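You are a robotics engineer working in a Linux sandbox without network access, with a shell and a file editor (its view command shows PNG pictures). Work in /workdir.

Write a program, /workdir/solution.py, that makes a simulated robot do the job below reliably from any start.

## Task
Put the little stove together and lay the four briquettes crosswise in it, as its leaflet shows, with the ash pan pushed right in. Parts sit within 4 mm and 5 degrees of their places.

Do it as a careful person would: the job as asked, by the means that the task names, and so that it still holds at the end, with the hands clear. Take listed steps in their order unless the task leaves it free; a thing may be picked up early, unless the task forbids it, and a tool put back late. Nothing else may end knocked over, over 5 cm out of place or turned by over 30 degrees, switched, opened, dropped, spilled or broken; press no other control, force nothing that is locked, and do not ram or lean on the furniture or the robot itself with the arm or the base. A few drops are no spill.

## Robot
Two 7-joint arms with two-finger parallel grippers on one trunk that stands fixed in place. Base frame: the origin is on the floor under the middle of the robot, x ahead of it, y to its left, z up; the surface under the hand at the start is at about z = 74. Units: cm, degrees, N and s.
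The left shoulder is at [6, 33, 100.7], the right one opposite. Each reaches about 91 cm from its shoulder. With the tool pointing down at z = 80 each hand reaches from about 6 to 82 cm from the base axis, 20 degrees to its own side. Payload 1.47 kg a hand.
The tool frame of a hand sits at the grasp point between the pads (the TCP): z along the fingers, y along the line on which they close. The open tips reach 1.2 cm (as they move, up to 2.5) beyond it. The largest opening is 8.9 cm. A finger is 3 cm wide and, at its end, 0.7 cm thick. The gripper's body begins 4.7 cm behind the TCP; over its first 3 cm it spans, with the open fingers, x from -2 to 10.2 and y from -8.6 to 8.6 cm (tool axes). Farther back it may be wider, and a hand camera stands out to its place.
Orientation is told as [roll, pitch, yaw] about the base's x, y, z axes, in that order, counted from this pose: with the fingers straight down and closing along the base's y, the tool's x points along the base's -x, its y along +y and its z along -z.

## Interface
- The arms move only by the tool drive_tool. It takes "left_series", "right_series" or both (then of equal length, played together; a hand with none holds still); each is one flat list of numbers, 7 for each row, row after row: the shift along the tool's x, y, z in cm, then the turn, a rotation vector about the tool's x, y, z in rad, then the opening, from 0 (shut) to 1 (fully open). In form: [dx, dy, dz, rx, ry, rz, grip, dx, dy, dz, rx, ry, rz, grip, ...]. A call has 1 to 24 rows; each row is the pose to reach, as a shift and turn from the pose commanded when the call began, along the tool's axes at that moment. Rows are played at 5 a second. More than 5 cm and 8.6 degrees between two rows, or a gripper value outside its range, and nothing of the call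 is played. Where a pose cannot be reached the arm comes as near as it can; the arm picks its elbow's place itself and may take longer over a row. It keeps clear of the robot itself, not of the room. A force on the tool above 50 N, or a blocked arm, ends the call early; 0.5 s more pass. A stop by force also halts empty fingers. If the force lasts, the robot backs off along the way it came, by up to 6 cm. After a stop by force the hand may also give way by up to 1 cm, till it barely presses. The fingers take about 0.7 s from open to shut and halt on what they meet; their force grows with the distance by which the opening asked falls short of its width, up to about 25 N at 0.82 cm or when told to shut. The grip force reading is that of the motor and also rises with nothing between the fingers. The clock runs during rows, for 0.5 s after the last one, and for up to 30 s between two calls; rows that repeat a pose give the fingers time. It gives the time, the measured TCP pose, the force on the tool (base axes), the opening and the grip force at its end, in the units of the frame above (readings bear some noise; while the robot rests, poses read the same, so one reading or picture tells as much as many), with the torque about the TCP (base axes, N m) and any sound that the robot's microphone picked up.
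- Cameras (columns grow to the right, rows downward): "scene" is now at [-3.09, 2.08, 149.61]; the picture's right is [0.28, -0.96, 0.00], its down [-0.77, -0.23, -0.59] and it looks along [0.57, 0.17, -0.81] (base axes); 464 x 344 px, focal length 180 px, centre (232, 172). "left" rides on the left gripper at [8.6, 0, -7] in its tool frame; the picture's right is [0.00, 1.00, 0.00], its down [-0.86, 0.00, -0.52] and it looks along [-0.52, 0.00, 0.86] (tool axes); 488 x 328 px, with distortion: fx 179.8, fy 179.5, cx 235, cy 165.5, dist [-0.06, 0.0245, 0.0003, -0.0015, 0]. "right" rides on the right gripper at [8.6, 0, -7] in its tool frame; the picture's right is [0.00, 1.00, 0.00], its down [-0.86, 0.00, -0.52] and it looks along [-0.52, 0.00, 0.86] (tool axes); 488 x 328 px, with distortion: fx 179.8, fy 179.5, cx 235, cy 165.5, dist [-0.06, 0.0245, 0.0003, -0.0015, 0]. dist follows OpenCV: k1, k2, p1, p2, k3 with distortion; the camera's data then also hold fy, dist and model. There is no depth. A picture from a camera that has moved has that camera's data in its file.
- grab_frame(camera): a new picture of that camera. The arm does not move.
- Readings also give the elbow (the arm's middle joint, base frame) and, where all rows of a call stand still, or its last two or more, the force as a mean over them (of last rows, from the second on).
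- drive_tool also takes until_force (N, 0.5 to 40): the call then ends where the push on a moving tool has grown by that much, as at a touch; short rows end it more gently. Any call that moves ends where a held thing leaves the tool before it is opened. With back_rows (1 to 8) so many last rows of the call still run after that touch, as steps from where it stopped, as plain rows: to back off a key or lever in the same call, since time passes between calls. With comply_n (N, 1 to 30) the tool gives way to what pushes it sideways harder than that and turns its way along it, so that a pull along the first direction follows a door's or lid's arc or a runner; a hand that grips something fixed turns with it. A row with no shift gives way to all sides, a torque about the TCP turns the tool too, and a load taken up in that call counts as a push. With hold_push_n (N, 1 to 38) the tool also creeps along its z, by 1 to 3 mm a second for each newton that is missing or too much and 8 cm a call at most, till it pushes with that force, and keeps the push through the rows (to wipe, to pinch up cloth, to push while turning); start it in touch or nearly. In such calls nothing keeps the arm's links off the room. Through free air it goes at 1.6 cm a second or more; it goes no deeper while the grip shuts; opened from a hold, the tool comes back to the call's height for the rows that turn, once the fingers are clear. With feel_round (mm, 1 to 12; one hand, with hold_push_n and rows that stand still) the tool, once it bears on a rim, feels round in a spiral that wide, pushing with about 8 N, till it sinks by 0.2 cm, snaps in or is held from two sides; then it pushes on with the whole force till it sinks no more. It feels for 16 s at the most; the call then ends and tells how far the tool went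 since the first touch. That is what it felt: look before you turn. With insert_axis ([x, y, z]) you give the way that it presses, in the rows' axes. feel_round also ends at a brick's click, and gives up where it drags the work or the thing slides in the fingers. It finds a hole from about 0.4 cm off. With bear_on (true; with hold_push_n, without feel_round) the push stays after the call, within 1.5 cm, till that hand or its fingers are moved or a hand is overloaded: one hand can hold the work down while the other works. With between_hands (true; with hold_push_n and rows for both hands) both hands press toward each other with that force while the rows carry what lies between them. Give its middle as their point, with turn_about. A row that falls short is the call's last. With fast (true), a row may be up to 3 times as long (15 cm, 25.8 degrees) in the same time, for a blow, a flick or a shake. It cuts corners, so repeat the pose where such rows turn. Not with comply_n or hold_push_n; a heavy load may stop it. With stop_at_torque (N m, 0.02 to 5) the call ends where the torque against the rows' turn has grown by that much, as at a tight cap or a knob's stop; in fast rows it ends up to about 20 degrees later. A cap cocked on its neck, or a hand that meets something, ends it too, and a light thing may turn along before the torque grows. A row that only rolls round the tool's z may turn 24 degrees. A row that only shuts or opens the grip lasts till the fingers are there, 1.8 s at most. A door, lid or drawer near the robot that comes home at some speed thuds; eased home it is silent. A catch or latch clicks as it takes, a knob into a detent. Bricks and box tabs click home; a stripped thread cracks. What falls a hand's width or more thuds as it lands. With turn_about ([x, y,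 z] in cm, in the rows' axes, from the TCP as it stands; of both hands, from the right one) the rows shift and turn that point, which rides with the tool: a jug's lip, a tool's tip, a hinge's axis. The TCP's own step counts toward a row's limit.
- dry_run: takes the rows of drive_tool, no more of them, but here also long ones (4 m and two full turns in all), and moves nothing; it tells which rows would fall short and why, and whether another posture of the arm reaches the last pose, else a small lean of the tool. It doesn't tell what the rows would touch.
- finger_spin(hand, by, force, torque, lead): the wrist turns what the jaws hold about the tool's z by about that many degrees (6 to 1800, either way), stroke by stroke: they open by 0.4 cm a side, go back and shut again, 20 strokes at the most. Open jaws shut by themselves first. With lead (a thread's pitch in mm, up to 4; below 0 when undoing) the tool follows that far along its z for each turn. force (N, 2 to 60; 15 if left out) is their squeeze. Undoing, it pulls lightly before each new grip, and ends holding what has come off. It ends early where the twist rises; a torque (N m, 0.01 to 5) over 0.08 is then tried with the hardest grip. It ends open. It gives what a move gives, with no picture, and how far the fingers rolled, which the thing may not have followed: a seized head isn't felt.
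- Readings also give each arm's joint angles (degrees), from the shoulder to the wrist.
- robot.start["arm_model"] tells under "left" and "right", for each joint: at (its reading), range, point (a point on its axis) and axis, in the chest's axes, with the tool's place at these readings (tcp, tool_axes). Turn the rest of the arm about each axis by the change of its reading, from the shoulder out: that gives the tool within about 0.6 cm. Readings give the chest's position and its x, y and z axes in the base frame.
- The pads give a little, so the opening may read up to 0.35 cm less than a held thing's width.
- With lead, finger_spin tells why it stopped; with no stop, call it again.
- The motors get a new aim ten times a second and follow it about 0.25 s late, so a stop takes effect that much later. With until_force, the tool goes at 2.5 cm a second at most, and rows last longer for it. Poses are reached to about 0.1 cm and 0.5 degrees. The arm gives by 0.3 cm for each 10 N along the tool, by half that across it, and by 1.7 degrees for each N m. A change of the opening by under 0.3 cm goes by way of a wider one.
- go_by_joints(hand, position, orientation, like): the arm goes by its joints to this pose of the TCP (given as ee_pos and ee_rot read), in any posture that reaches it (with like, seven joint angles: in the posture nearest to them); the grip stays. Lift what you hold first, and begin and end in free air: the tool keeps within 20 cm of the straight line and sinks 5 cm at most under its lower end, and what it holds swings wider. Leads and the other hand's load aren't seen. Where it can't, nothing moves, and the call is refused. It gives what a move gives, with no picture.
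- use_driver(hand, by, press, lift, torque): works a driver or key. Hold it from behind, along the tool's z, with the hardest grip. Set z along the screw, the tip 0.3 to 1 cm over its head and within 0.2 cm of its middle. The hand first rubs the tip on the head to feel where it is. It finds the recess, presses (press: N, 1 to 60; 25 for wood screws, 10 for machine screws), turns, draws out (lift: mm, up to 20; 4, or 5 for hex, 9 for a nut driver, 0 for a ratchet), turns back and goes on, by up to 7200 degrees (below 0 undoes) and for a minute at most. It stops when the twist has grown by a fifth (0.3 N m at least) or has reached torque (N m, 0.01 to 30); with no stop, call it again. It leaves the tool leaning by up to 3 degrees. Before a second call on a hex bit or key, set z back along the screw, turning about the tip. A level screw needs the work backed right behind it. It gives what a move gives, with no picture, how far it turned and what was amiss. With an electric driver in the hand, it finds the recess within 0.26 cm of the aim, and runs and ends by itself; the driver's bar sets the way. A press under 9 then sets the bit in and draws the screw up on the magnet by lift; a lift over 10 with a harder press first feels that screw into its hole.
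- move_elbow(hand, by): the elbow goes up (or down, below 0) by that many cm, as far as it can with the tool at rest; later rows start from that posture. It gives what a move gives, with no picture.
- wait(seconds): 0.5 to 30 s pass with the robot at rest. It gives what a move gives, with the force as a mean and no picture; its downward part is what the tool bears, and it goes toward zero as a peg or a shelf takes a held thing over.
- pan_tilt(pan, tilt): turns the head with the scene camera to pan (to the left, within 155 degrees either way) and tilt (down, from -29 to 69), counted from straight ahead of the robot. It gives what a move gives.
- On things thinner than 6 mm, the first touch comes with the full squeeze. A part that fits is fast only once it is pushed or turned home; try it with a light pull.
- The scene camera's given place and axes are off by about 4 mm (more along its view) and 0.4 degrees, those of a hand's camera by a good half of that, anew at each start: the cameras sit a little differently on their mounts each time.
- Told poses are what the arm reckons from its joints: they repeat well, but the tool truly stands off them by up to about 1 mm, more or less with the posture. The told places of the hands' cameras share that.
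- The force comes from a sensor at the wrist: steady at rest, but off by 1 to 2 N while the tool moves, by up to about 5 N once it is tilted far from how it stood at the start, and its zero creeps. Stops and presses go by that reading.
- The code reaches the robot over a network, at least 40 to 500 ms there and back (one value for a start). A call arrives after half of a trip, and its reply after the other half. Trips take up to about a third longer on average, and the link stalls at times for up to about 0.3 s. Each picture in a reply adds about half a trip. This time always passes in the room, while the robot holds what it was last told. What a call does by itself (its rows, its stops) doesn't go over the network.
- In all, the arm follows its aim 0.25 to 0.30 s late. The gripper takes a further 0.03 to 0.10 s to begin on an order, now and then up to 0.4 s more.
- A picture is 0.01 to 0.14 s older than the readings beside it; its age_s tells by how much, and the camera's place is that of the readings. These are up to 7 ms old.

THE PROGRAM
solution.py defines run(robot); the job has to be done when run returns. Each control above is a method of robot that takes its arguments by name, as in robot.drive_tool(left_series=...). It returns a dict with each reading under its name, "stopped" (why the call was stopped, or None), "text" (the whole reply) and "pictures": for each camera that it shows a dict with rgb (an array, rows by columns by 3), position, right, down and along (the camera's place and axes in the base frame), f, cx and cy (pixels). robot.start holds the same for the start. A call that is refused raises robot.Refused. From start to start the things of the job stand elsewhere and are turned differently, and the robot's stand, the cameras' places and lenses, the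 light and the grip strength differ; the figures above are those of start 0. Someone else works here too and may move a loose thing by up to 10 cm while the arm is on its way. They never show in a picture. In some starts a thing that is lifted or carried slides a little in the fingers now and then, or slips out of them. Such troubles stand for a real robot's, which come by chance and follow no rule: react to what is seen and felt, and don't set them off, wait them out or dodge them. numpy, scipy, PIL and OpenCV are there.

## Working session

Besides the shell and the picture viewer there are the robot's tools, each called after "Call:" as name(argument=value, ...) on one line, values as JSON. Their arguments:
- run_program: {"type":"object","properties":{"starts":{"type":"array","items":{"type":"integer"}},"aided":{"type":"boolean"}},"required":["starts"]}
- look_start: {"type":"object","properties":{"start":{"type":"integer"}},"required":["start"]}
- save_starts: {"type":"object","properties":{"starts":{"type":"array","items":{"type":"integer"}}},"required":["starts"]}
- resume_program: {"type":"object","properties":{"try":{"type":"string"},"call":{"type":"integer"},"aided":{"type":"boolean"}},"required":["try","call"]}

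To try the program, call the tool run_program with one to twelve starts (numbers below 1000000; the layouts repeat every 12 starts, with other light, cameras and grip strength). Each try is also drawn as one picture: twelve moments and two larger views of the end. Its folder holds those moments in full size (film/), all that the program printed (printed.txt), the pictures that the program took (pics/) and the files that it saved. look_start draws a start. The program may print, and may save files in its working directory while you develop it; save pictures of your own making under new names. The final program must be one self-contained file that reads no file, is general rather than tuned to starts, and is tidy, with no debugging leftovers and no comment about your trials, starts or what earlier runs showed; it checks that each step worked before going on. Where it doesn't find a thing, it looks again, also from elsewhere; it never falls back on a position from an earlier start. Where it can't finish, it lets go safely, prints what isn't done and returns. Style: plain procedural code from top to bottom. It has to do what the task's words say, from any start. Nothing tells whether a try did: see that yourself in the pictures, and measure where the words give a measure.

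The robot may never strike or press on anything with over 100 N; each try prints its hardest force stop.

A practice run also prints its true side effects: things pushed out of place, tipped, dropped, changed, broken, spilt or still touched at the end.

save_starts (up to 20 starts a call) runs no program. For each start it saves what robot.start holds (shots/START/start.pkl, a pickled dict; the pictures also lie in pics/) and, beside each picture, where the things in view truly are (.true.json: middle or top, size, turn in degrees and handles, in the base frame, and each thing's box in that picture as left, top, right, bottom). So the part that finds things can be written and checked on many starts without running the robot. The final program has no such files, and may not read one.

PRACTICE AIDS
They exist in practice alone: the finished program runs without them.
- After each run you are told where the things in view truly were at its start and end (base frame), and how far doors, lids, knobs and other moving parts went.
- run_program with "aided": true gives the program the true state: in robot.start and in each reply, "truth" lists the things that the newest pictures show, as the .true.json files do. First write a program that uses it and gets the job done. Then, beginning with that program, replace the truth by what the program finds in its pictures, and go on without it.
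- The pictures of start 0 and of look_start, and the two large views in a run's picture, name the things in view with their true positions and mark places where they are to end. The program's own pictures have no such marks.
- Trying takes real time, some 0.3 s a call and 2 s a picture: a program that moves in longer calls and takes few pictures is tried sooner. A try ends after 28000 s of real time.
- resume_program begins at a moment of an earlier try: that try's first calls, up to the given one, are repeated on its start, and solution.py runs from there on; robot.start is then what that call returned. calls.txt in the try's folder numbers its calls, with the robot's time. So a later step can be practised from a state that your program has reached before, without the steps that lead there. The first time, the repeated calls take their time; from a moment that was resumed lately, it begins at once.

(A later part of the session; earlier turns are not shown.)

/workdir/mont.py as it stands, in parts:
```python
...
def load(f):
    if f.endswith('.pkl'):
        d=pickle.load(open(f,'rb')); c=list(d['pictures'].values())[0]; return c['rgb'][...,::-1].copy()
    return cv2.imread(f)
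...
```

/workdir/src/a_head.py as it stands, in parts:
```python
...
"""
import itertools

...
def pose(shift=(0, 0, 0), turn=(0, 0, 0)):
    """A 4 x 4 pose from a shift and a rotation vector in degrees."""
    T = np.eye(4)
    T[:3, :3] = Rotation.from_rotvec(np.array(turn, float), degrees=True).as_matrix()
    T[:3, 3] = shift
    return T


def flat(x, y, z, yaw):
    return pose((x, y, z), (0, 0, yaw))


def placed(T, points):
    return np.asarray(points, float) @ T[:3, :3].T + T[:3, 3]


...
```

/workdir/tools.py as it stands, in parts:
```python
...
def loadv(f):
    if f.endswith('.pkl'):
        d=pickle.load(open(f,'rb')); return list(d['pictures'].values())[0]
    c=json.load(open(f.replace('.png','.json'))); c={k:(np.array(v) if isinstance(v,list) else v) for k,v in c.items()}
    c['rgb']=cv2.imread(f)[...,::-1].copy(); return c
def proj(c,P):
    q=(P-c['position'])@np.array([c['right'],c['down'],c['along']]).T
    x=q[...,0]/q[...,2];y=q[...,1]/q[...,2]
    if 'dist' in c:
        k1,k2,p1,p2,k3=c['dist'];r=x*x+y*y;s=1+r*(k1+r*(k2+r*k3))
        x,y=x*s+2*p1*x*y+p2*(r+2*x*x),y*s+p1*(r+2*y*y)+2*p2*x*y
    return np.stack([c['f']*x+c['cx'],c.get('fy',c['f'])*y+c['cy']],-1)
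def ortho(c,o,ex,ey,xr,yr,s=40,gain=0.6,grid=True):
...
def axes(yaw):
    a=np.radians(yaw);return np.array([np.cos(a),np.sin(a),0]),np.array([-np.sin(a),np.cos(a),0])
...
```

Call:
run_program(starts=[12,1,2,3,4,5,6,7,8,9,10,11])

```text
start 12: the program ran to its end; ended at 37 s after 16 calls; force stops 0; side effects: none; picture: runs/008_start12/film.png
truly, at the start (base frame, cm): stove frame middle [67.8, -1.0, 81.5], turned -95.0 degrees; ash pan middle [43.1, 5.4, 75.8], turned -88.0 degrees; grate middle [53.6, 32.6, 74.8], turned 162.0 degrees; test briquette middle [74.2, -14.3, 75.7], turned 6.0 degrees; test briquette middle [72.4, -20.2, 75.7], turned -176.0 degrees; test briquette middle [72.0, -25.9, 75.7], turned 0.0 degrees; test briquette middle [74.7, -32.4, 75.7], turned -170.0 degrees; narrow clay tile middle [66.9, 29.5, 79.0], turned -90.0 degrees; narrow clay tile middle [70.3, 29.5, 79.0], turned -90.0 degrees; wide clay tile middle [73.7, 29.5, 79.0], turned -90.0 degrees; wide clay tile middle [77.1, 29.5, 79.0], turned -90.0 degrees; pot rest middle [41.2, -17.4, 75.0], turned -117.0 degrees; pot rest middle [61.8, -23.7, 75.0], turned -176.0 degrees; press pipe middle [58.5, -40.5, 77.7], turned -90.0 degrees; press pipe middle [66.5, -40.0, 77.7], turned -90.0 degrees; ejector disc middle [50.5, -41.5, 74.8], turned -90.0 degrees
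truly, at the end (base frame, cm): stove frame middle [67.8, -1.0, 81.5], turned -95.0 degrees; ash pan middle [43.1, 5.4, 75.8], turned -88.0 degrees; grate middle [53.6, 32.6, 74.8], turned 162.0 degrees; test briquette middle [74.2, -14.3, 75.7], turned 6.0 degrees; test briquette middle [72.4, -20.2, 75.7], turned -176.0 degrees; test briquette middle [72.0, -25.9, 75.7], turned 0.0 degrees; test briquette middle [74.7, -32.4, 75.7], turned -170.0 degrees; narrow clay tile middle [66.9, 29.5, 79.0], turned -90.0 degrees; narrow clay tile middle [70.3, 29.5, 79.0], turned -90.0 degrees; wide clay tile middle [73.7, 29.5, 79.0], turned -90.0 degrees; wide clay tile middle [77.1, 29.5, 79.0], turned -90.0 degrees; pot rest middle [41.2, -17.4, 75.0], turned -117.0 degrees; pot rest middle [61.8, -23.7, 75.0], turned -176.0 degrees; wrapped briquette middle [42.0, 63.7, 75.9], turned 4.0 degrees; ejector disc middle [50.0, -49.5, 74.8], turned -90.0 degrees; wrapped briquette middle [42.0, 71.1, 75.9], turned 2.0 degrees

start 1: the program ran to its end; ended at 36 s after 16 calls; force stops 0; side effects: none; picture: runs/008_start1/film.png
truly, at the start (base frame, cm): stove frame middle [63.5, 8.5, 81.5], turned -87.0 degrees; ash pan middle [41.7, 25.3, 75.8], turned -79.0 degrees; grate middle [46.4, 46.9, 74.8], turned -16.0 degrees; test briquette middle [72.8, -4.5, 75.7], turned -3.0 degrees; test briquette middle [71.6, -10.3, 75.7], turned -179.0 degrees; test briquette middle [72.1, -16.2, 75.7], turned -5.0 degrees; test briquette middle [74.6, -22.7, 75.7], turned -171.0 degrees; narrow clay tile middle [65.5, 36.0, 79.0], turned -76.0 degrees; narrow clay tile middle [68.8, 36.8, 79.0], turned -76.0 degrees; wide clay tile middle [72.2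, 37.6, 79.0], turned -76.0 degrees; wide clay tile middle [75.5, 38.4, 79.0], turned -76.0 degrees; pot rest middle [47.1, -11.4, 75.0], turned 22.0 degrees; pot rest middle [60.1, -14.1, 75.0], turned -167.0 degrees; wrapped briquette middle [42.0, 73.7, 75.9], turned 4.0 degrees; wrapped briquette middle [42.0, 81.1, 75.9], turned 2.0 degrees; ejector disc middle [50.5, -31.5, 74.8], turned -90.0 degrees
truly, at the end (base frame, cm): stove frame middle [63.5, 8.5, 81.5], turned -87.0 degrees; ash pan middle [41.7, 25.3, 75.8], turned -79.0 degrees; grate middle [46.4, 46.9, 74.8], turned -16.0 degrees; test briquette middle [72.8, -4.5, 75.7], turned -3.0 degrees; test briquette middle [71.6, -10.3, 75.7], turned -179.0 degrees; test briquette middle [72.1, -16.2, 75.7], turned -5.0 degrees; test briquette middle [74.6, -22.7, 75.7], turned -171.0 degrees; narrow clay tile middle [65.5, 36.0, 79.0], turned -76.0 degrees; narrow clay tile middle [68.8, 36.8, 79.0], turned -76.0 degrees; wide clay tile middle [72.2, 37.6, 79.0], turned -76.0 degrees; wide clay tile middle [75.5, 38.4, 79.0], turned -76.0 degrees; pot rest middle [47.1, -11.4, 75.0], turned 22.0 degrees; pot rest middle [60.1, -14.1, 75.0], turned -167.0 degrees; guide plate middle [51.3, -59.0, 75.7], turned -90.0 degrees; plate rest middle [51.3, -59.0, 74.6], turned -90.0 degrees; wrapped briquette middle [42.0, 73.7, 75.9], turned 4.0 degrees

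start 2: the program ran to its end; ended at 37 s after 16 calls; force stops 0; side effects: none; picture: runs/008_start2/film.png
truly, at the start (base frame, cm): stove frame middle [65.8, 10.5, 81.5], turned -91.0 degrees; ash pan middle [42.8, 14.8, 75.8], turned -89.0 degrees; grate middle [32.1, 32.0, 74.8], turned -167.0 degrees; test briquette middle [71.9, -3.6, 75.7], turned -2.0 degrees; test briquette middle [73.3, -9.4, 75.7], turned 179.0 degrees; test briquette middle [73.0, -15.3, 75.7], turned 3.0 degrees; test briquette middle [70.8, -24.4, 75.7], turned -178.0 degrees; narrow clay tile middle [60.3, 37.3, 79.0], turned -108.0 degrees; narrow clay tile middle [63.5, 36.3, 79.0], turned -108.0 degrees; wide clay tile middle [66.8, 35.3, 79.0], turned -108.0 degrees; wide clay tile middle [70.0, 34.3, 79.0], turned -108.0 degrees; pot rest middle [33.8, -1.0, 75.0], turned 52.0 degrees; pot rest middle [58.1, -9.3, 75.0], turned 150.0 degrees; press pipe middle [58.5, -30.5, 77.7], turned -90.0 degrees; ejector disc middle [50.5, -31.5, 74.8], turned -90.0 degrees; wrapped briquette middle [42.0, 73.7, 75.9], turned 4.0 degrees
truly, at the end (base frame, cm): stove frame middle [65.8, 10.5, 81.5], turned -91.0 degrees; ash pan middle [42.8, 14.8, 75.8], turned -89.0 degrees; grate middle [32.1, 32.0, 74.8], turned -167.0 degrees; test briquette middle [71.9, -3.6, 75.7], turned -2.0 degrees; test briquette middle [73.3, -9.4, 75.7], turned 179.0 degrees; test briquette middle [73.0, -15.3, 75.7], turned 3.0 degrees; test briquette middle [70.8, -24.4, 75.7], turned -178.0 degrees; narrow clay tile middle [60.3, 37.3, 79.0], turned -108.0 degrees; narrow clay tile middle [63.5, 36.3, 79.0], turned -108.0 degrees; wide clay tile middle [66.8, 35.3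, 79.0], turned -108.0 degrees; wide clay tile middle [70.0, 34.3, 79.0], turned -108.0 degrees; pot rest middle [33.8, -1.0, 75.0], turned 52.0 degrees; pot rest middle [58.1, -9.3, 75.0], turned 150.0 degrees; guide plate middle [51.3, -59.0, 75.7], turned -90.0 degrees; plate rest middle [51.3, -59.0, 74.6], turned -90.0 degrees; wrapped briquette middle [42.0, 73.7, 75.9], turned 4.0 degrees

start 3: the program ran to its end; ended at 36 s after 16 calls; force stops 0; side effects: none; picture: runs/008_start3/film.png
truly, at the start (base frame, cm): stove frame middle [66.2, 2.8, 81.5], turned -89.0 degrees; ash pan middle [39.3, 14.8, 75.8], turned -48.0 degrees; grate middle [50.9, 39.8, 74.8], turned 165.0 degrees; test briquette middle [72.0, -9.3, 75.7], turned 0.0 degrees; test briquette middle [72.9, -14.9, 75.7], turned 175.0 degrees; test briquette middle [75.6, -20.7, 75.7], turned 2.0 degrees; test briquette middle [71.4, -27.6, 75.7], turned -170.0 degrees; narrow clay tile middle [64.7, 25.3, 79.0], turned -67.0 degrees; narrow clay tile middle [67.8, 26.7, 79.0], turned -67.0 degrees; wide clay tile middle [70.9, 28.0, 79.0], turned -67.0 degrees; wide clay tile middle [74.1, 29.4, 79.0], turned -67.0 degrees; pot rest middle [42.6, -8.4, 75.0], turned 93.0 degrees; pot rest middle [58.2, -16.8, 75.0], turned -161.0 degrees; wrapped briquette middle [42.0, 68.7, 75.9], turned 4.0 degrees; address label middle [59.5, 80.5, 81.5], turned -90.0 degrees; wrapped briquette middle [42.0, 76.1, 75.9], turned 2.0 degrees
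truly, at the end (base frame, cm): stove frame middle [66.2, 2.8, 81.5], turned -89.0 degrees; ash pan middle [39.3, 14.8, 75.8], turned -48.0 degrees; grate middle [50.9, 39.8, 74.8], turned 165.0 degrees; test briquette middle [72.0, -9.3, 75.7], turned 0.0 degrees; test briquette middle [72.9, -14.9, 75.7], turned 175.0 degrees; test briquette middle [75.6, -20.7, 75.7], turned 2.0 degrees; test briquette middle [71.4, -27.6, 75.7], turned -170.0 degrees; narrow clay tile middle [64.7, 25.3, 79.0], turned -67.0 degrees; narrow clay tile middle [67.8, 26.7, 79.0], turned -67.0 degrees; wide clay tile middle [70.9, 28.0, 79.0], turned -67.0 degrees; wide clay tile middle [74.1, 29.4, 79.0], turned -67.0 degrees; pot rest middle [42.6, -8.4, 75.0], turned 93.0 degrees; pot rest middle [58.2, -16.8, 75.0], turned -161.0 degrees; wrapped briquette middle [42.0, 68.7, 75.9], turned 4.0 degrees; guide plate middle [51.3, -64.0, 75.7], turned -90.0 degrees; ejector disc middle [50.0, -44.5, 74.8], turned -90.0 degrees

start 4: the program ran to its end; ended at 38 s after 16 calls; force stops 0; side effects: none; picture: runs/008_start4/film.png
truly, at the start (base frame, cm): stove frame middle [66.5, -1.3, 81.5], turned -96.0 degrees; ash pan middle [43.6, 17.7, 75.8], turned 141.0 degrees; grate middle [53.1, 39.4, 74.8], turned 7.0 degrees; test briquette middle [72.0, -14.3, 75.7], turned 0.0 degrees; test briquette middle [72.2, -20.3, 75.7], turned 176.0 degrees; test briquette middle [74.1, -26.0, 75.7], turned 3.0 degrees; test briquette middle [70.9, -33.6, 75.7], turned -173.0 degrees; narrow clay tile middle [66.2, 30.2, 79.0], turned -91.0 degrees; narrow clay tile middle [69.6, 30.1, 79.0], turned -91.0 degrees; wide clay tile middle [73.0, 30.0, 79.0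], turned -91.0 degrees; wide clay tile middle [76.4, 29.9, 79.0], turned -91.0 degrees; pot rest middle [37.0, -15.4, 75.0], turned 104.0 degrees; pot rest middle [53.6, -22.2, 75.0], turned 172.0 degrees; wrapped briquette middle [42.0, 63.7, 75.9], turned 4.0 degrees; wrapped briquette middle [42.0, 71.1, 75.9], turned 2.0 degrees; ejector disc middle [50.5, -41.5, 74.8], turned -90.0 degrees
truly, at the end (base frame, cm): stove frame middle [66.5, -1.3, 81.5], turned -96.0 degrees; ash pan middle [43.6, 17.7, 75.8], turned 141.0 degrees; grate middle [53.1, 39.4, 74.8], turned 7.0 degrees; test briquette middle [72.0, -14.3, 75.7], turned 0.0 degrees; test briquette middle [72.2, -20.3, 75.7], turned 176.0 degrees; test briquette middle [74.1, -26.0, 75.7], turned 3.0 degrees; test briquette middle [70.9, -33.6, 75.7], turned -173.0 degrees; narrow clay tile middle [66.2, 30.2, 79.0], turned -91.0 degrees; narrow clay tile middle [69.6, 30.1, 79.0], turned -91.0 degrees; wide clay tile middle [73.0, 30.0, 79.0], turned -91.0 degrees; wide clay tile middle [76.4, 29.9, 79.0], turned -91.0 degrees; pot rest middle [37.0, -15.4, 75.0], turned 104.0 degrees; pot rest middle [53.6, -22.2, 75.0], turned 172.0 degrees; wrapped briquette middle [42.0, 63.7, 75.9], turned 4.0 degrees; ejector disc middle [50.0, -49.5, 74.8], turned -90.0 degrees; wrapped briquette middle [42.0, 71.1, 75.9], turned 2.0 degrees

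start 5: the program ran to its end; ended at 36 s after 16 calls; force stops 0; side effects: none; picture: runs/008_start5/film.png
truly, at the start (base frame, cm): stove frame middle [67.5, -1.2, 81.5], turned -93.0 degrees; ash pan middle [45.8, 14.1, 75.8], turned -99.0 degrees; grate middle [43.6, 34.2, 74.8], turned -155.0 degrees; test briquette middle [73.6, -14.7, 75.7], turned 3.0 degrees; test briquette middle [70.2, -20.2, 75.7], turned -178.0 degrees; test briquette middle [72.0, -25.9, 75.7], turned 0.0 degrees; test briquette middle [59.7, -29.6, 75.7], turned -169.0 degrees; narrow clay tile middle [66.9, 29.5, 79.0], turned -90.0 degrees; narrow clay tile middle [70.3, 29.5, 79.0], turned -90.0 degrees; wide clay tile middle [73.7, 29.5, 79.0], turned -90.0 degrees; wide clay tile middle [77.1, 29.5, 79.0], turned -90.0 degrees; pot rest middle [43.4, -2.8, 75.0], turned -66.0 degrees; pot rest middle [48.8, -25.8, 75.0], turned -8.0 degrees; wrapped briquette middle [42.0, 63.7, 75.9], turned 4.0 degrees; wrapped briquette middle [42.0, 71.1, 75.9], turned 2.0 degrees; ejector disc middle [50.5, -41.5, 74.8], turned -90.0 degrees
truly, at the end (base frame, cm): stove frame middle [67.5, -1.2, 81.5], turned -93.0 degrees; ash pan middle [45.8, 14.1, 75.8], turned -99.0 degrees; grate middle [43.6, 34.2, 74.8], turned -155.0 degrees; test briquette middle [73.6, -14.7, 75.7], turned 3.0 degrees; test briquette middle [70.2, -20.2, 75.7], turned -178.0 degrees; test briquette middle [72.0, -25.9, 75.7], turned 0.0 degrees; test briquette middle [59.7, -29.6, 75.7], turned -169.0 degrees; narrow clay tile middle [66.9, 29.5, 79.0], turned -90.0 degrees; narrow clay tile middle [70.3, 29.5, 79.0], turned -90.0 degrees; wide clay tile middle [73.7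, 29.5, 79.0], turned -90.0 degrees; wide clay tile middle [77.1, 29.5, 79.0], turned -90.0 degrees; pot rest middle [43.4, -2.8, 75.0], turned -66.0 degrees; pot rest middle [48.8, -25.8, 75.0], turned -8.0 degrees; wrapped briquette middle [42.0, 63.7, 75.9], turned 4.0 degrees; ejector disc middle [50.0, -49.5, 74.8], turned -90.0 degrees; wrapped briquette middle [42.0, 71.1, 75.9], turned 2.0 degrees

start 6: the program ran to its end; ended at 42 s after 16 calls; force stops 0; side effects: none; picture: runs/008_start6/film.png
truly, at the start (base frame, cm): stove frame middle [65.3, 9.0, 81.5], turned -90.0 degrees; ash pan middle [54.7, 27.0, 75.8], turned -90.0 degrees; grate middle [49.3, 45.7, 74.8], turned 134.0 degrees; test briquette middle [64.8, -3.9, 75.7], turned -11.0 degrees; test briquette middle [73.1, -13.3, 75.7], turned -109.0 degrees; test briquette middle [60.1, -18.7, 75.7], turned -81.0 degrees; test briquette middle [72.0, -21.7, 75.7], turned -180.0 degrees; narrow clay tile middle [66.9, 39.5, 79.0], turned -90.0 degrees; narrow clay tile middle [70.3, 39.5, 79.0], turned -90.0 degrees; wide clay tile middle [73.7, 39.5, 79.0], turned -90.0 degrees; wide clay tile middle [77.1, 39.5, 79.0], turned -90.0 degrees; pot rest middle [48.8, -15.3, 75.0], turned 28.0 degrees; pot rest middle [39.2, 7.0, 75.0], turned -19.0 degrees; wrapped briquette middle [42.0, 73.7, 75.9], turned 4.0 degrees; wrapped briquette middle [42.0, 81.1, 75.9], turned 2.0 degrees; firelighter box middle [58.0, 73.5, 75.5], turned -2.0 degrees
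truly, at the end (base frame, cm): stove frame middle [65.3, 9.0, 81.5], turned -90.0 degrees; ash pan middle [54.7, 27.0, 75.8], turned -90.0 degrees; grate middle [49.3, 45.7, 74.8], turned 134.0 degrees; test briquette middle [64.8, -3.9, 75.7], turned -11.0 degrees; test briquette middle [73.1, -13.3, 75.7], turned -109.0 degrees; test briquette middle [60.1, -18.7, 75.7], turned -81.0 degrees; test briquette middle [72.0, -21.7, 75.7], turned -180.0 degrees; narrow clay tile middle [66.9, 39.5, 79.0], turned -90.0 degrees; narrow clay tile middle [70.3, 39.5, 79.0], turned -90.0 degrees; wide clay tile middle [73.7, 39.5, 79.0], turned -90.0 degrees; wide clay tile middle [77.1, 39.5, 79.0], turned -90.0 degrees; pot rest middle [48.8, -15.3, 75.0], turned 28.0 degrees; pot rest middle [39.2, 7.0, 75.0], turned -19.0 degrees; guide plate middle [51.3, -59.0, 75.7], turned -90.0 degrees; plate rest middle [51.3, -59.0, 74.6], turned -90.0 degrees; wrapped briquette middle [42.0, 73.7, 75.9], turned 4.0 degrees

start 7: the program ran to its end; ended at 39 s after 16 calls; force stops 0; side effects: none; picture: runs/008_start7/film.png
truly, at the start (base frame, cm): stove frame middle [49.3, -1.3, 81.5], turned -178.0 degrees; ash pan middle [54.7, 17.0, 75.8], turned -90.0 degrees; grate middle [52.1, 35.9, 74.8], turned 144.0 degrees; test briquette middle [73.6, -9.2, 75.7], turned 84.0 degrees; test briquette middle [72.0, -20.1, 75.7], turned -180.0 degrees; test briquette middle [72.0, -25.9, 75.7], turned 0.0 degrees; test briquette middle [72.0, -31.7, 75.7], turned -180.0 degrees; narrow clay tile middle [66.9, 29.5, 79.0], turned -90.0 degrees; narrow clay tile middle [70.3, 29.5, 79.0], turned -90.0 degrees; wide clay tile middle [73.7, 29.5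, 79.0], turned -90.0 degrees; wide clay tile middle [77.1, 29.5, 79.0], turned -90.0 degrees; pot rest middle [46.1, -30.7, 75.0], turned 114.0 degrees; pot rest middle [59.6, -23.0, 75.0], turned -180.0 degrees; wrapped briquette middle [42.0, 63.7, 75.9], turned 4.0 degrees; wrapped briquette middle [42.0, 71.1, 75.9], turned 2.0 degrees; press pipe middle [58.5, -40.5, 77.7], turned -90.0 degrees
truly, at the end (base frame, cm): stove frame middle [49.3, -1.3, 81.5], turned -178.0 degrees; ash pan middle [54.7, 17.0, 75.8], turned -90.0 degrees; grate middle [52.1, 35.9, 74.8], turned 144.0 degrees; test briquette middle [73.6, -9.2, 75.7], turned 84.0 degrees; test briquette middle [72.0, -20.1, 75.7], turned -180.0 degrees; test briquette middle [72.0, -25.9, 75.7], turned 0.0 degrees; test briquette middle [72.0, -31.7, 75.7], turned -180.0 degrees; narrow clay tile middle [66.9, 29.5, 79.0], turned -90.0 degrees; narrow clay tile middle [70.3, 29.5, 79.0], turned -90.0 degrees; wide clay tile middle [73.7, 29.5, 79.0], turned -90.0 degrees; wide clay tile middle [77.1, 29.5, 79.0], turned -90.0 degrees; pot rest middle [46.1, -30.7, 75.0], turned 114.0 degrees; pot rest middle [59.6, -23.0, 75.0], turned -180.0 degrees; wrapped briquette middle [42.0, 63.7, 75.9], turned 4.0 degrees; ejector disc middle [50.0, -49.5, 74.8], turned -90.0 degrees; wrapped briquette middle [42.0, 71.1, 75.9], turned 2.0 degrees

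start 8: the program ran to its end; ended at 36 s after 16 calls; force stops 0; side effects: none; picture: runs/008_start8/film.png
truly, at the start (base frame, cm): stove frame middle [50.8, -11.9, 81.5], turned -15.0 degrees; ash pan middle [54.7, 7.0, 75.8], turned -90.0 degrees; grate middle [53.8, 28.0, 74.8], turned 145.0 degrees; test briquette middle [72.0, -24.3, 75.7], turned 0.0 degrees; test briquette middle [72.0, -30.1, 75.7], turned -180.0 degrees; test briquette middle [72.0, -35.9, 75.7], turned 0.0 degrees; test briquette middle [72.0, -41.7, 75.7], turned -180.0 degrees; narrow clay tile middle [66.9, 19.5, 79.0], turned -90.0 degrees; narrow clay tile middle [70.3, 19.5, 79.0], turned -90.0 degrees; wide clay tile middle [73.7, 19.5, 79.0], turned -90.0 degrees; wide clay tile middle [77.1, 19.5, 79.0], turned -90.0 degrees; pot rest middle [71.4, -9.2, 75.0], turned -176.0 degrees; pot rest middle [59.6, -33.0, 75.0], turned -180.0 degrees; wrapped briquette middle [42.0, 53.7, 75.9], turned 4.0 degrees; wrapped briquette middle [42.0, 61.1, 75.9], turned 2.0 degrees; address label middle [59.5, 65.5, 81.5], turned -90.0 degrees
truly, at the end (base frame, cm): stove frame middle [50.8, -11.9, 81.5], turned -15.0 degrees; ash pan middle [54.7, 7.0, 75.8], turned -90.0 degrees; grate middle [53.8, 28.0, 74.8], turned 145.0 degrees; test briquette middle [72.0, -24.3, 75.7], turned 0.0 degrees; test briquette middle [72.0, -30.1, 75.7], turned -180.0 degrees; test briquette middle [72.0, -35.9, 75.7], turned 0.0 degrees; test briquette middle [72.0, -41.7, 75.7], turned -180.0 degrees; narrow clay tile middle [66.9, 19.5, 79.0], turned -90.0 degrees; narrow clay tile middle [70.3, 19.5, 79.0], turned -90.0 degrees; wide clay tile middle [73.7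, 19.5, 79.0], turned -90.0 degrees; wide clay tile middle [77.1, 19.5, 79.0], turned -90.0 degrees; pot rest middle [71.4, -9.2, 75.0], turned -176.0 degrees; pot rest middle [59.6, -33.0, 75.0], turned -180.0 degrees; wrapped briquette middle [42.0, 53.7, 75.9], turned 4.0 degrees; wrapped briquette middle [42.0, 61.1, 75.9], turned 2.0 degrees; ejector disc middle [50.0, -59.5, 74.8], turned -90.0 degrees

start 9: the program ran to its end; ended at 40 s after 16 calls; force stops 0; side effects: none; picture: runs/008_start9/film.png
truly, at the start (base frame, cm): stove frame middle [66.4, 8.2, 81.5], turned -89.0 degrees; ash pan middle [55.8, 30.7, 75.8], turned -90.0 degrees; grate middle [55.6, 49.5, 74.8], turned -53.0 degrees; test briquette middle [72.0, -4.3, 75.7], turned 0.0 degrees; test briquette middle [58.8, -5.0, 75.7], turned 168.0 degrees; test briquette middle [74.3, -15.0, 75.7], turned 7.0 degrees; test briquette middle [67.0, -21.7, 75.7], turned -176.0 degrees; narrow clay tile middle [68.4, 39.8, 79.0], turned -91.0 degrees; narrow clay tile middle [71.8, 39.8, 79.0], turned -91.0 degrees; wide clay tile middle [75.2, 39.7, 79.0], turned -91.0 degrees; wide clay tile middle [78.6, 39.7, 79.0], turned -91.0 degrees; pot rest middle [41.0, 2.7, 75.0], turned -28.0 degrees; pot rest middle [51.2, -14.8, 75.0], turned -98.0 degrees; wrapped briquette middle [42.0, 73.7, 75.9], turned 4.0 degrees; wrapped briquette middle [42.0, 81.1, 75.9], turned 2.0 degrees; firelighter box middle [58.0, 73.5, 75.5], turned -2.0 degrees
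truly, at the end (base frame, cm): stove frame middle [66.4, 8.2, 81.5], turned -89.0 degrees; ash pan middle [55.8, 30.7, 75.8], turned -90.0 degrees; grate middle [55.6, 49.5, 74.8], turned -53.0 degrees; test briquette middle [72.0, -4.3, 75.7], turned 0.0 degrees; test briquette middle [58.8, -5.0, 75.7], turned 168.0 degrees; test briquette middle [74.3, -15.0, 75.7], turned 7.0 degrees; test briquette middle [67.0, -21.7, 75.7], turned -176.0 degrees; narrow clay tile middle [68.4, 39.8, 79.0], turned -91.0 degrees; narrow clay tile middle [71.8, 39.8, 79.0], turned -91.0 degrees; wide clay tile middle [75.2, 39.7, 79.0], turned -91.0 degrees; wide clay tile middle [78.6, 39.7, 79.0], turned -91.0 degrees; pot rest middle [41.0, 2.7, 75.0], turned -28.0 degrees; pot rest middle [51.2, -14.8, 75.0], turned -98.0 degrees; guide plate middle [51.3, -59.0, 75.7], turned -90.0 degrees; plate rest middle [51.3, -59.0, 74.6], turned -90.0 degrees; wrapped briquette middle [42.0, 73.7, 75.9], turned 4.0 degrees

start 10: the program ran to its end; ended at 37 s after 16 calls; force stops 0; side effects: none; picture: runs/008_start10/film.png
truly, at the start (base frame, cm): stove frame middle [66.1, 9.2, 81.5], turned -98.0 degrees; ash pan middle [54.2, 28.5, 75.8], turned -83.0 degrees; grate middle [55.4, 46.2, 74.8], turned 140.0 degrees; test briquette middle [75.8, -4.4, 75.7], turned 3.0 degrees; test briquette middle [73.5, -10.1, 75.7], turned 177.0 degrees; test briquette middle [74.0, -17.0, 75.7], turned -17.0 degrees; test briquette middle [74.9, -24.8, 75.7], turned 178.0 degrees; narrow clay tile middle [67.3, 39.3, 79.0], turned -90.0 degrees; narrow clay tile middle [70.7, 39.3, 79.0], turned -90.0 degrees; wide clay tile middle [74.1, 39.3, 79.0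], turned -90.0 degrees; wide clay tile middle [77.5, 39.3, 79.0], turned -90.0 degrees; pot rest middle [55.2, -13.2, 75.0], turned 57.0 degrees; pot rest middle [38.9, -12.3, 75.0], turned -12.0 degrees; wrapped briquette middle [42.0, 73.7, 75.9], turned 4.0 degrees; wrapped briquette middle [42.0, 81.1, 75.9], turned 2.0 degrees; firelighter box middle [58.0, 73.5, 75.5], turned -2.0 degrees
truly, at the end (base frame, cm): stove frame middle [66.1, 9.2, 81.5], turned -98.0 degrees; ash pan middle [54.2, 28.5, 75.8], turned -83.0 degrees; grate middle [55.4, 46.2, 74.8], turned 140.0 degrees; test briquette middle [75.8, -4.4, 75.7], turned 3.0 degrees; test briquette middle [73.5, -10.1, 75.7], turned 177.0 degrees; test briquette middle [74.0, -17.0, 75.7], turned -17.0 degrees; test briquette middle [74.9, -24.8, 75.7], turned 178.0 degrees; narrow clay tile middle [67.3, 39.3, 79.0], turned -90.0 degrees; narrow clay tile middle [70.7, 39.3, 79.0], turned -90.0 degrees; wide clay tile middle [74.1, 39.3, 79.0], turned -90.0 degrees; wide clay tile middle [77.5, 39.3, 79.0], turned -90.0 degrees; pot rest middle [55.2, -13.2, 75.0], turned 57.0 degrees; pot rest middle [38.9, -12.3, 75.0], turned -12.0 degrees; guide plate middle [51.3, -59.0, 75.7], turned -90.0 degrees; plate rest middle [51.3, -59.0, 74.6], turned -90.0 degrees; wrapped briquette middle [42.0, 73.7, 75.9], turned 4.0 degrees

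start 11: the program ran to its end; ended at 36 s after 16 calls; force stops 0; side effects: none; picture: runs/008_start11/film.png
truly, at the start (base frame, cm): stove frame middle [67.4, 18.4, 81.5], turned -170.0 degrees; ash pan middle [47.1, 22.9, 75.8], turned 164.0 degrees; grate middle [52.9, 40.4, 74.8], turned -4.0 degrees; test briquette middle [72.5, -1.9, 75.7], turned 8.0 degrees; test briquette middle [71.2, -10.0, 75.7], turned 171.0 degrees; test briquette middle [72.3, -16.1, 75.7], turned 1.0 degrees; test briquette middle [69.7, -23.2, 75.7], turned 169.0 degrees; narrow clay tile middle [66.2, 38.4, 79.0], turned -89.0 degrees; narrow clay tile middle [69.6, 38.5, 79.0], turned -89.0 degrees; wide clay tile middle [73.0, 38.5, 79.0], turned -89.0 degrees; wide clay tile middle [76.4, 38.6, 79.0], turned -89.0 degrees; pot rest middle [41.0, 1.6, 75.0], turned 148.0 degrees; pot rest middle [56.1, -15.9, 75.0], turned 2.0 degrees; ejector disc middle [50.5, -31.5, 74.8], turned -90.0 degrees; press pipe middle [58.5, -30.5, 77.7], turned -90.0 degrees; wrapped briquette middle [42.0, 73.7, 75.9], turned 4.0 degrees
truly, at the end (base frame, cm): stove frame middle [67.4, 18.4, 81.5], turned -170.0 degrees; ash pan middle [47.1, 22.9, 75.8], turned 164.0 degrees; grate middle [52.9, 40.4, 74.8], turned -4.0 degrees; test briquette middle [72.5, -1.9, 75.7], turned 8.0 degrees; test briquette middle [71.2, -10.0, 75.7], turned 171.0 degrees; test briquette middle [72.3, -16.1, 75.7], turned 1.0 degrees; test briquette middle [69.7, -23.2, 75.7], turned 169.0 degrees; narrow clay tile middle [66.2, 38.4, 79.0], turned -89.0 degrees; narrow clay tile middle [69.6, 38.5, 79.0], turned -89.0 degrees; wide clay tile middle [73.0, 38.5, 79.0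], turned -89.0 degrees; wide clay tile middle [76.4, 38.6, 79.0], turned -89.0 degrees; pot rest middle [41.0, 1.6, 75.0], turned 148.0 degrees; pot rest middle [56.1, -15.9, 75.0], turned 2.0 degrees; guide plate middle [51.3, -59.0, 75.7], turned -90.0 degrees; plate rest middle [51.3, -59.0, 74.6], turned -90.0 degrees; wrapped briquette middle [42.0, 73.7, 75.9], turned 4.0 degrees
```

```bash
cd /workdir; ls runs
```

```text
002_start1
003_start3
004_start8
005_start1
006_start3
007_start0
008_start1
008_start10
008_start11
008_start12
008_start2
008_start3
008_start4
008_start5
008_start6
008_start7
008_start8
008_start9
```

```bash
cd /workdir
python3 - <<'EOF'
from tools import *
ims=[]
for i in (18,21,22):
    c=loadv('runs/004_start8/v%02d.pkl'%i)
    ims.append(ortho(c,[72,-33,75.75],[1,0,0],[0,1,0],(-8,8),(-12,12),s=30))
V=pickle.load(open('runs/008_start8/survey.pkl','rb'))
ims.append(ortho(V[4][1],[72,-33,75.75],[1,0,0],[0,1,0],(-8,8),(-12,12),s=30))
cv2.imwrite('pics/a.png',np.hstack(ims))
EOF
```

```text
(no output)
```

View /workdir/pics/a.png

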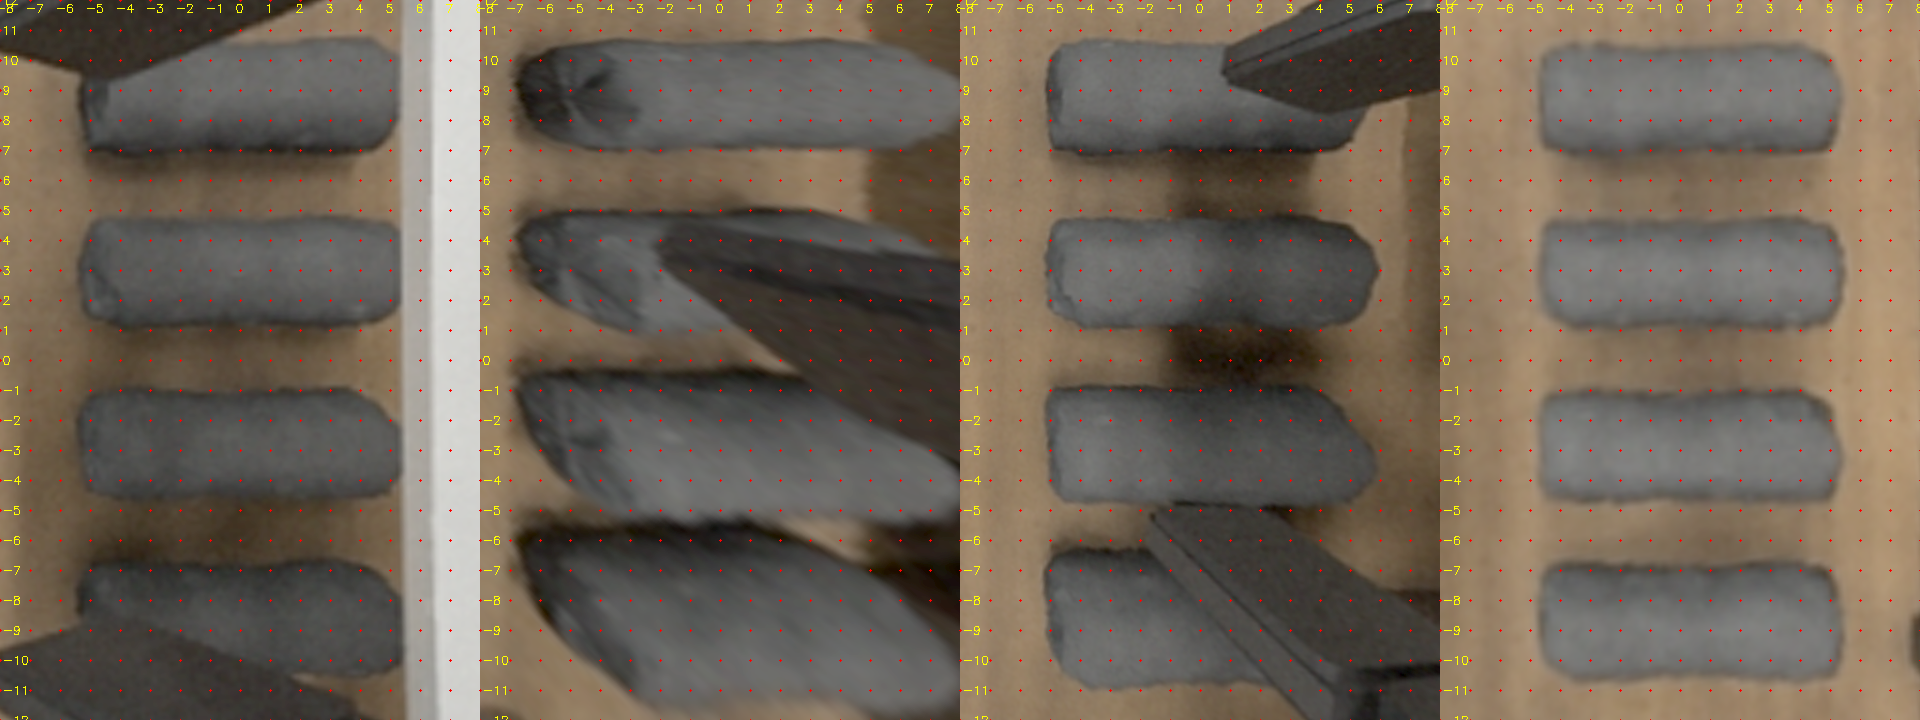

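```bash
cd /workdir && cat > src/b_models.py <<'EOF'


# ---------------------------------------------------------------- shapes of the parts and the hand

def box(xs, ys, zs, mirror=""):
    """A box as its two corners, and its mirror images across the named axes."""
    return [np.sort([[a * xs[0], b * ys[0], zs[0]], [a * xs[1], b * ys[1], zs[1]]], axis=0)
            for a in (1, -1)[:1 + ("x" in mirror)] for b in (1, -1)[:1 + ("y" in mirror)]]


# Each shape stands on z = 0, and the fingers close on it along its y. The frame's front is its -y.
SHAPES = {kind: np.array(boxes) for kind, boxes in {
    "frame": box((-8.6, 8.6), (-7.8, 7.8), (0, 0.5)) + box((-6.15, 6.15), (-11.3, -7.8), (0, 0.5))
    + box((7, 8.6), (-7.8, 7.8), (0, 4.9), "x") + box((5.8, 7), (-7.8, 7.8), (0, 4.3), "x")
    + box((-7, 7), (6.1, 7.8), (0, 4.9)) + box((-7, 7), (-7.8, -6.1), (3.9, 4.9))
    + box((6.9, 8.6), (6.1, 7.8), (4.3, 13.55), "xy") + box((6.02, 6.9), (5.22, 6.1), (4.3, 13.55), "xy")
    + box((8.34, 8.6), (5.03, 6.1), (4.9, 13.55), "xy") + box((5.83, 6.9), (7.54, 7.8), (4.9, 13.55), "xy"),
    "pan": box((0, 12.92), (-5.6, 5.6), (0, 0.2)) + box((0, 12.92), (5.4, 5.6), (0, 2.55), "y")
    + box((12.72, 12.92), (-5.6, 5.6), (0, 2.55)) + box((-0.27, 0), (-6.2, 6.2), (0, 3.63))
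    + box((-4.71, 0), (-0.75, 0.75), (0.67, 2.64)),
    "grate": box((-6.85, 6.85), (-0.78, 0.78), (0, 0.6)) + box((-6.85, 6.85), (3.85, 5.05), (0, 0.6), "y")
    + box((5.82, 6.85), (-4, 4), (0, 0.6), "x")
    + sum((box((1.553 * i - 0.39, 1.553 * i + 0.39), (-4, 4), (0, 0.6)) for i in range(-3, 4)), [])
    + box((-2.96, 2.96), (-0.35, 0.35), (0, 1.68)) + box((-4.47, 4.47), (4.33, 4.77), (0, 1), "y"),
    "briquette": box((-4.8, 4.8), (-1.6, 1.6), (1.1, 2.4)) + box((-4.8, 4.8), (-0.65, 0.65), (0.15, 3.35))
    + box((-4.8, 4.8), (-1.22, 1.22), (0.53, 2.97)),
    "narrow tile": box((-6, 6), (-0.6, 0.6), (0, 8.5)),
    "wide tile": box((-6.8, 6.8), (-0.6, 0.6), (0, 8.5)),
    "pot rest": box((-8.3, 8.3), (-0.9, 0.9), (0, 0.96)) + box((3.1, 3.7), (0.9, 4.96), (0, 0.96), "x")
    + box((3.1, 3.7), (1.27, 4.96), (0, 1.96), "x"),
    "rack": box((-5, 5), (-6.6, 6.6), (0, 0.8))
    + sum((box((-5, 5), (max(y - 1, -6.6), min(y + 1, 6.6)), (0, 2.6)) for y in np.arange(-2, 3) * 3.4), []),
}.items()}
PINS = np.array(box((7.35, 8.15), (6.6, 7.4), (13.55, 15.1), "xy"))
BRIQUETTE_SKIN = np.array([[end * (4.3 + 0.7 * np.sin(a)), r * np.cos(b), 1.75 + r * np.sin(b)]
                           for end in (1, -1) for a in np.radians([0, 22, 45, 68, 90])
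                           for r in [1.05 + 0.7 * np.cos(a)] for b in np.radians(np.arange(0, 360, 15))])

FULL_OPENING = 8.89


def solid(kind):
    return np.concatenate([SHAPES[kind], PINS]) if kind == "frame" else SHAPES[kind]


def tip_reach(width):
    """How far the fingertips reach beyond the grasp point; they swing on links."""
    return np.sqrt(5.5 ** 2 - (width / 2 - 0.9) ** 2) - 3.0


def hand_boxes(width):
    w, tip = width / 2, tip_reach(width)
    return np.array(box((-1.6, 1.6), (w, w + 0.75), (tip - 1, tip), "y")
                    + box((-1.6, 1.6), (w, w + 1.2), (tip - 4, tip - 1), "y")
                    + box((-1.6, 1.6), (w + 0.3, w + 2.5), (tip - 6, tip - 3.6), "y")
                    + box((-0.8, 0.8), (w + 1, w + 4), (tip - 7, tip - 5.2), "y")
                    + box((-0.8, 0.8), (1, w + 4.9), (tip - 9.5, tip - 6.2), "y")
                    + box((-2.3, 3.3), (-5.4, 5.4), (-10, -4.7)) + box((-3.9, 3.9), (-5.2, 5.2), (-20, -9))
                    + box((-5.7, -3), (-1.8, 1.8), (-12, -8.4)) + box((3.7, 8.7), (-1, 1), (-12.8, -9.3))
                    + box((8, 11.5), (-1.3, 1.3), (-9.8, -6.6)))


def distance_to(boxes, points):
    """Distance of each point from the nearest box, below 0 inside it."""
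    out = np.maximum(boxes[:, 0] - points[:, None], points[:, None] - boxes[:, 1])
    return (norm(np.maximum(out, 0), axis=2) + np.minimum(out.max(2), 0)).min(1)


def hides(boxes, eye, points):
    """Whether a box stands between the eye and each point."""
    ray = (eye - points)[:, None] + 1e-9
    a, b = (boxes[:, 0] + 0.004 - points[:, None]) / ray, (boxes[:, 1] - 0.004 - points[:, None]) / ray
    enters, leaves = np.minimum(a, b).max(2), np.maximum(a, b).min(2)
    return ((enters < leaves) & (leaves > 0) & (enters < 1)).any(1)


def skin(boxes, step):
    """Points on the outside of the boxes."""
    points = []
    for low, high in boxes:
        grid = np.array(list(itertools.product(
            *[np.linspace(a, b, int(np.ceil((b - a) / step)) + 1) for a, b in zip(low, high)])))
        points.append(grid[(np.isclose(grid, low) | np.isclose(grid, high)).any(1)])
    points = np.concatenate(points)
    return points[distance_to(boxes, points) > -0.01]


@functools.cache
def edges(kind):
    """Points along the edges of a shape, and the edge's direction at each."""
    boxes, points, directions = SHAPES[kind], [], []
    for axis in range(3):
        along, u, v = np.roll(np.eye(3), -axis, axis=0)
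        steps = np.arange((boxes @ along).min() + 0.151, (boxes @ along).max(), 0.3)
        grid = np.array(list(itertools.product(steps, np.unique(boxes @ u), np.unique(boxes @ v)))) @ [along, u, v]
        for shift in (-0.14, 0.14):
            filled = sum(distance_to(boxes, grid + shift * along + 0.01 * (a * u + b * v)) < 0
                         for a in (1, -1) for b in (1, -1))
            grid = grid[filled % 2 == 1]
        points.append(grid)
        directions.append(np.tile(along, (len(grid), 1)))
    return np.concatenate(points), np.concatenate(directions)
EOF
sed -i 's/^import itertools/import functools\nimport itertools/' src/a_head.py
cat > dev.py <<'EOF'
import json,pickle,glob,os,time
for f in sorted(glob.glob('/workdir/src/[a-z]_*.py')): exec(compile(open(f).read(),f,'exec'))
def from_truth(t):
    n=t['name'];x,y,z=t['centre'];a=t['yaw'];z0=t['foot_top_z'][0]
    if n=='stove frame': return 'frame',flat(x,y,z0,a)@pose((0,1.75,0))
    if n=='ash pan': return 'pan',flat(x,y,z0,a+90)@pose((-4.1,0,0))
    if n=='pot rest': return 'pot rest',flat(x,y,z0,a+90)@pose((0,-2.03,0))
    k={'grate':'grate','test briquette':'briquette','narrow clay tile':'narrow tile','wide clay tile':'wide tile'}.get(n)
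    if k: return k,flat(x,y,z0,a)
def truth(s):
    T={}
    for c in ['scene','left','right']:
        for t in json.load(open(f'/workdir/shots/{s%12}/pics/000_{c}.true.json'))['things']: T[(t['name'],tuple(t['centre']))]=t
    return [r for r in map(from_truth,T.values()) if r]
def raw_survey(s): return pickle.load(open(f'/workdir/runs/008_start{s or 12}/survey.pkl','rb'))
EOF
cat > t6.py <<'EOF'
from dev import *
import tools
t=time.time()
for k in SHAPES: print(k,len(edges(k)[0]),round(time.time()-t,2))
cols={'frame':(255,80,0),'pan':(255,255,255),'grate':(0,255,0),'briquette':(255,0,255),'narrow tile':(0,255,255),'wide tile':(0,0,255),'pot rest':(255,255,0),'wood':(40,90,140)}
plot=np.zeros((700,1400,3),np.uint8);S={k:[] for k in cols}
for s in range(12):
    TR=truth(s);V=raw_survey(s);o=[]
    for h,c,r in V:
        L=np.log(cv2.GaussianBlur(c['rgb'].astype(np.float32),(0,0),0.7)+4)
        g=np.array([(x,y,74) for x in range(32,78) for y in range(-30,30)],float)
        def px(P):
            uv=tools.proj(c,P);d=(P-c['position'])@c['along'];ok=(d>5)&(uv[:,0]>1)&(uv[:,0]<486)&(uv[:,1]>1)&(uv[:,1]<183);uv=uv[ok].round().astype(int);return L[uv[:,1],uv[:,0]]
        w=px(g);wood=np.median(w[(w[:,0]-w[:,2]>0.25)],0);o.append(np.exp(wood).round().astype(int))
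        S['wood'].append(w[::20]-wood)
        for k,T in TR:
            P=skin(SHAPES[k],0.5);E=edges(k)[0];P=P[norm(P[:,None]-E[None],axis=2).min(1)>0.35] if k!='briquette' else P[(P[:,2]>2.5)&(abs(P[:,0])<4)]
            P=placed(T,P[::3]);ok=np.ones(len(P),bool)
            for k2,T2 in TR: ok&=~hides(SHAPES[k2],placed(inv(T2),c['position']),placed(inv(T2),P))
            if 'tile' in k: ok&=P[:,2]>78
            a=px(P[ok])-wood;S[k].append(a[::max(1,len(a)//60)])
    print(s,*o)
for k in ['wood','frame','pan','narrow tile','wide tile','briquette','grate','pot rest']:
    a=np.concatenate(S[k]);u=a[:,0]-a[:,2];v=a[:,1]-(a[:,0]+a[:,2])/2;l=a.mean(1)
    print(k,len(a),[np.percentile(x,[5,25,50,75,95]).round(2) for x in (u,v,l)])
    for x,y,z in zip(u,v,l):
        cv2.circle(plot,(int(480+x*220),int(350-y*600)),0,cols[k],-1);cv2.circle(plot,(int(1180+x*220),int(250-z*220)),0,cols[k],-1)
cv2.imwrite('pics/a.png',plot)
EOF
python3 t6.py
```

```text
frame 2493 0.19
pan 841 0.21
grate 1508 0.25
briquette 688 0.25
narrow tile 288 0.25
wide tile 308 0.25
pot rest 402 0.26
rack 936 0.26
0 [116  88  63] [123  93  67] [103  78  56] [144 109  80] [142 109  81] [124  95  69]
1 [156 113  78] [128  93  65] [136  99  69] [137  99  68] [112  81  58] [127  92  64]
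2 [183 140 104] [176 132  98] [161 122  93] [179 145 110] [155 124  95] [160 128  98]
3 [135 110  87] [129  99  81] [134 109  87] [163 140 114] [143 122 100] [149 128 105]
4 [121  95  73] [123  95  74] [112  88  68] [149 112  84] [146 110  83] [140 106  80]
5 [153 116  84] [151 111  81] [134 101  74] [150 116  87] [140 109  84] [153 119  90]
6 [118  97  72] [101  82  62] [115  93  70] [107  84  61] [97 76 57] [95 75 56]
7 [116  92  69] [115  91  68] [119  95  72] [131 101  75] [109  84  63] [114  89  66]
8 [130  99  69] [120  89  63] [120  91  64] [150 115  79] [134 103  71] [142 110  76]
9 [163 125  92] [141 108  80] [144 110  81] [156 119  88] [148 112  83] [143 108  81]
10 [141 109  73] [121  94  64] [115  89  61] [145 113  82] [139 110  80] [135 106  77]
11 [166 125  87] [147 111  79] [148 111  78] [169 126  87] [153 114  81] [143 106  73]
wood 4551 [array([-1.65, -0.62, -0.04,  0.01,  0.04]), array([-0.13, -0.05, -0.01,  0.01,  0.02]), array([-0.92, -0.29, -0.06,  0.06,  0.21])]
frame 4052 [array([-2.11, -1.64, -1.47, -1.26, -0.6 ]), array([-0.18, -0.13, -0.11, -0.08, -0.02]), array([-1.32, -0.85, -0.54, -0.2 ,  0.  ])]
pan 2436 [array([-0.66, -0.63, -0.61, -0.54, -0.12]), array([-0.06, -0.05, -0.04, -0.04, -0.02]), array([-0.58, -0.07,  0.32,  0.55,  0.75])]
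narrow tile 5209 [array([-0.3 , -0.26, -0.23, -0.15,  0.07]), array([0.01, 0.03, 0.04, 0.05, 0.09]), array([-0.88, -0.36,  0.17,  0.49,  0.69])]
wide tile 5091 [array([0.21, 0.34, 0.4 , 0.47, 0.64]), array([-0.28, -0.25, -0.24, -0.22, -0.11]), array([-1.37, -1.18, -0.88, -0.34,  0.03])]
briquette 6932 [array([-0.64, -0.62, -0.6 , -0.58, -0.36]), array([-0.06, -0.05, -0.04, -0.04, -0.02]), array([-0.65, -0.45, -0.34, -0.26, -0.17])]
grate 1519 [array([-0.62, -0.59, -0.57, -0.53, -0.36]), array([-0.07, -0.06, -0.05, -0.04, -0.03]), array([-0.62, -0.39, -0.31, -0.25, -0.14])]
pot rest 3453 [array([-0.6 , -0.57, -0.46, -0.22, -0.06]), array([-0.07, -0.06, -0.05, -0.04, -0.01]), array([-1.29, -0.6 , -0.32, -0.23, -0.13])]
```

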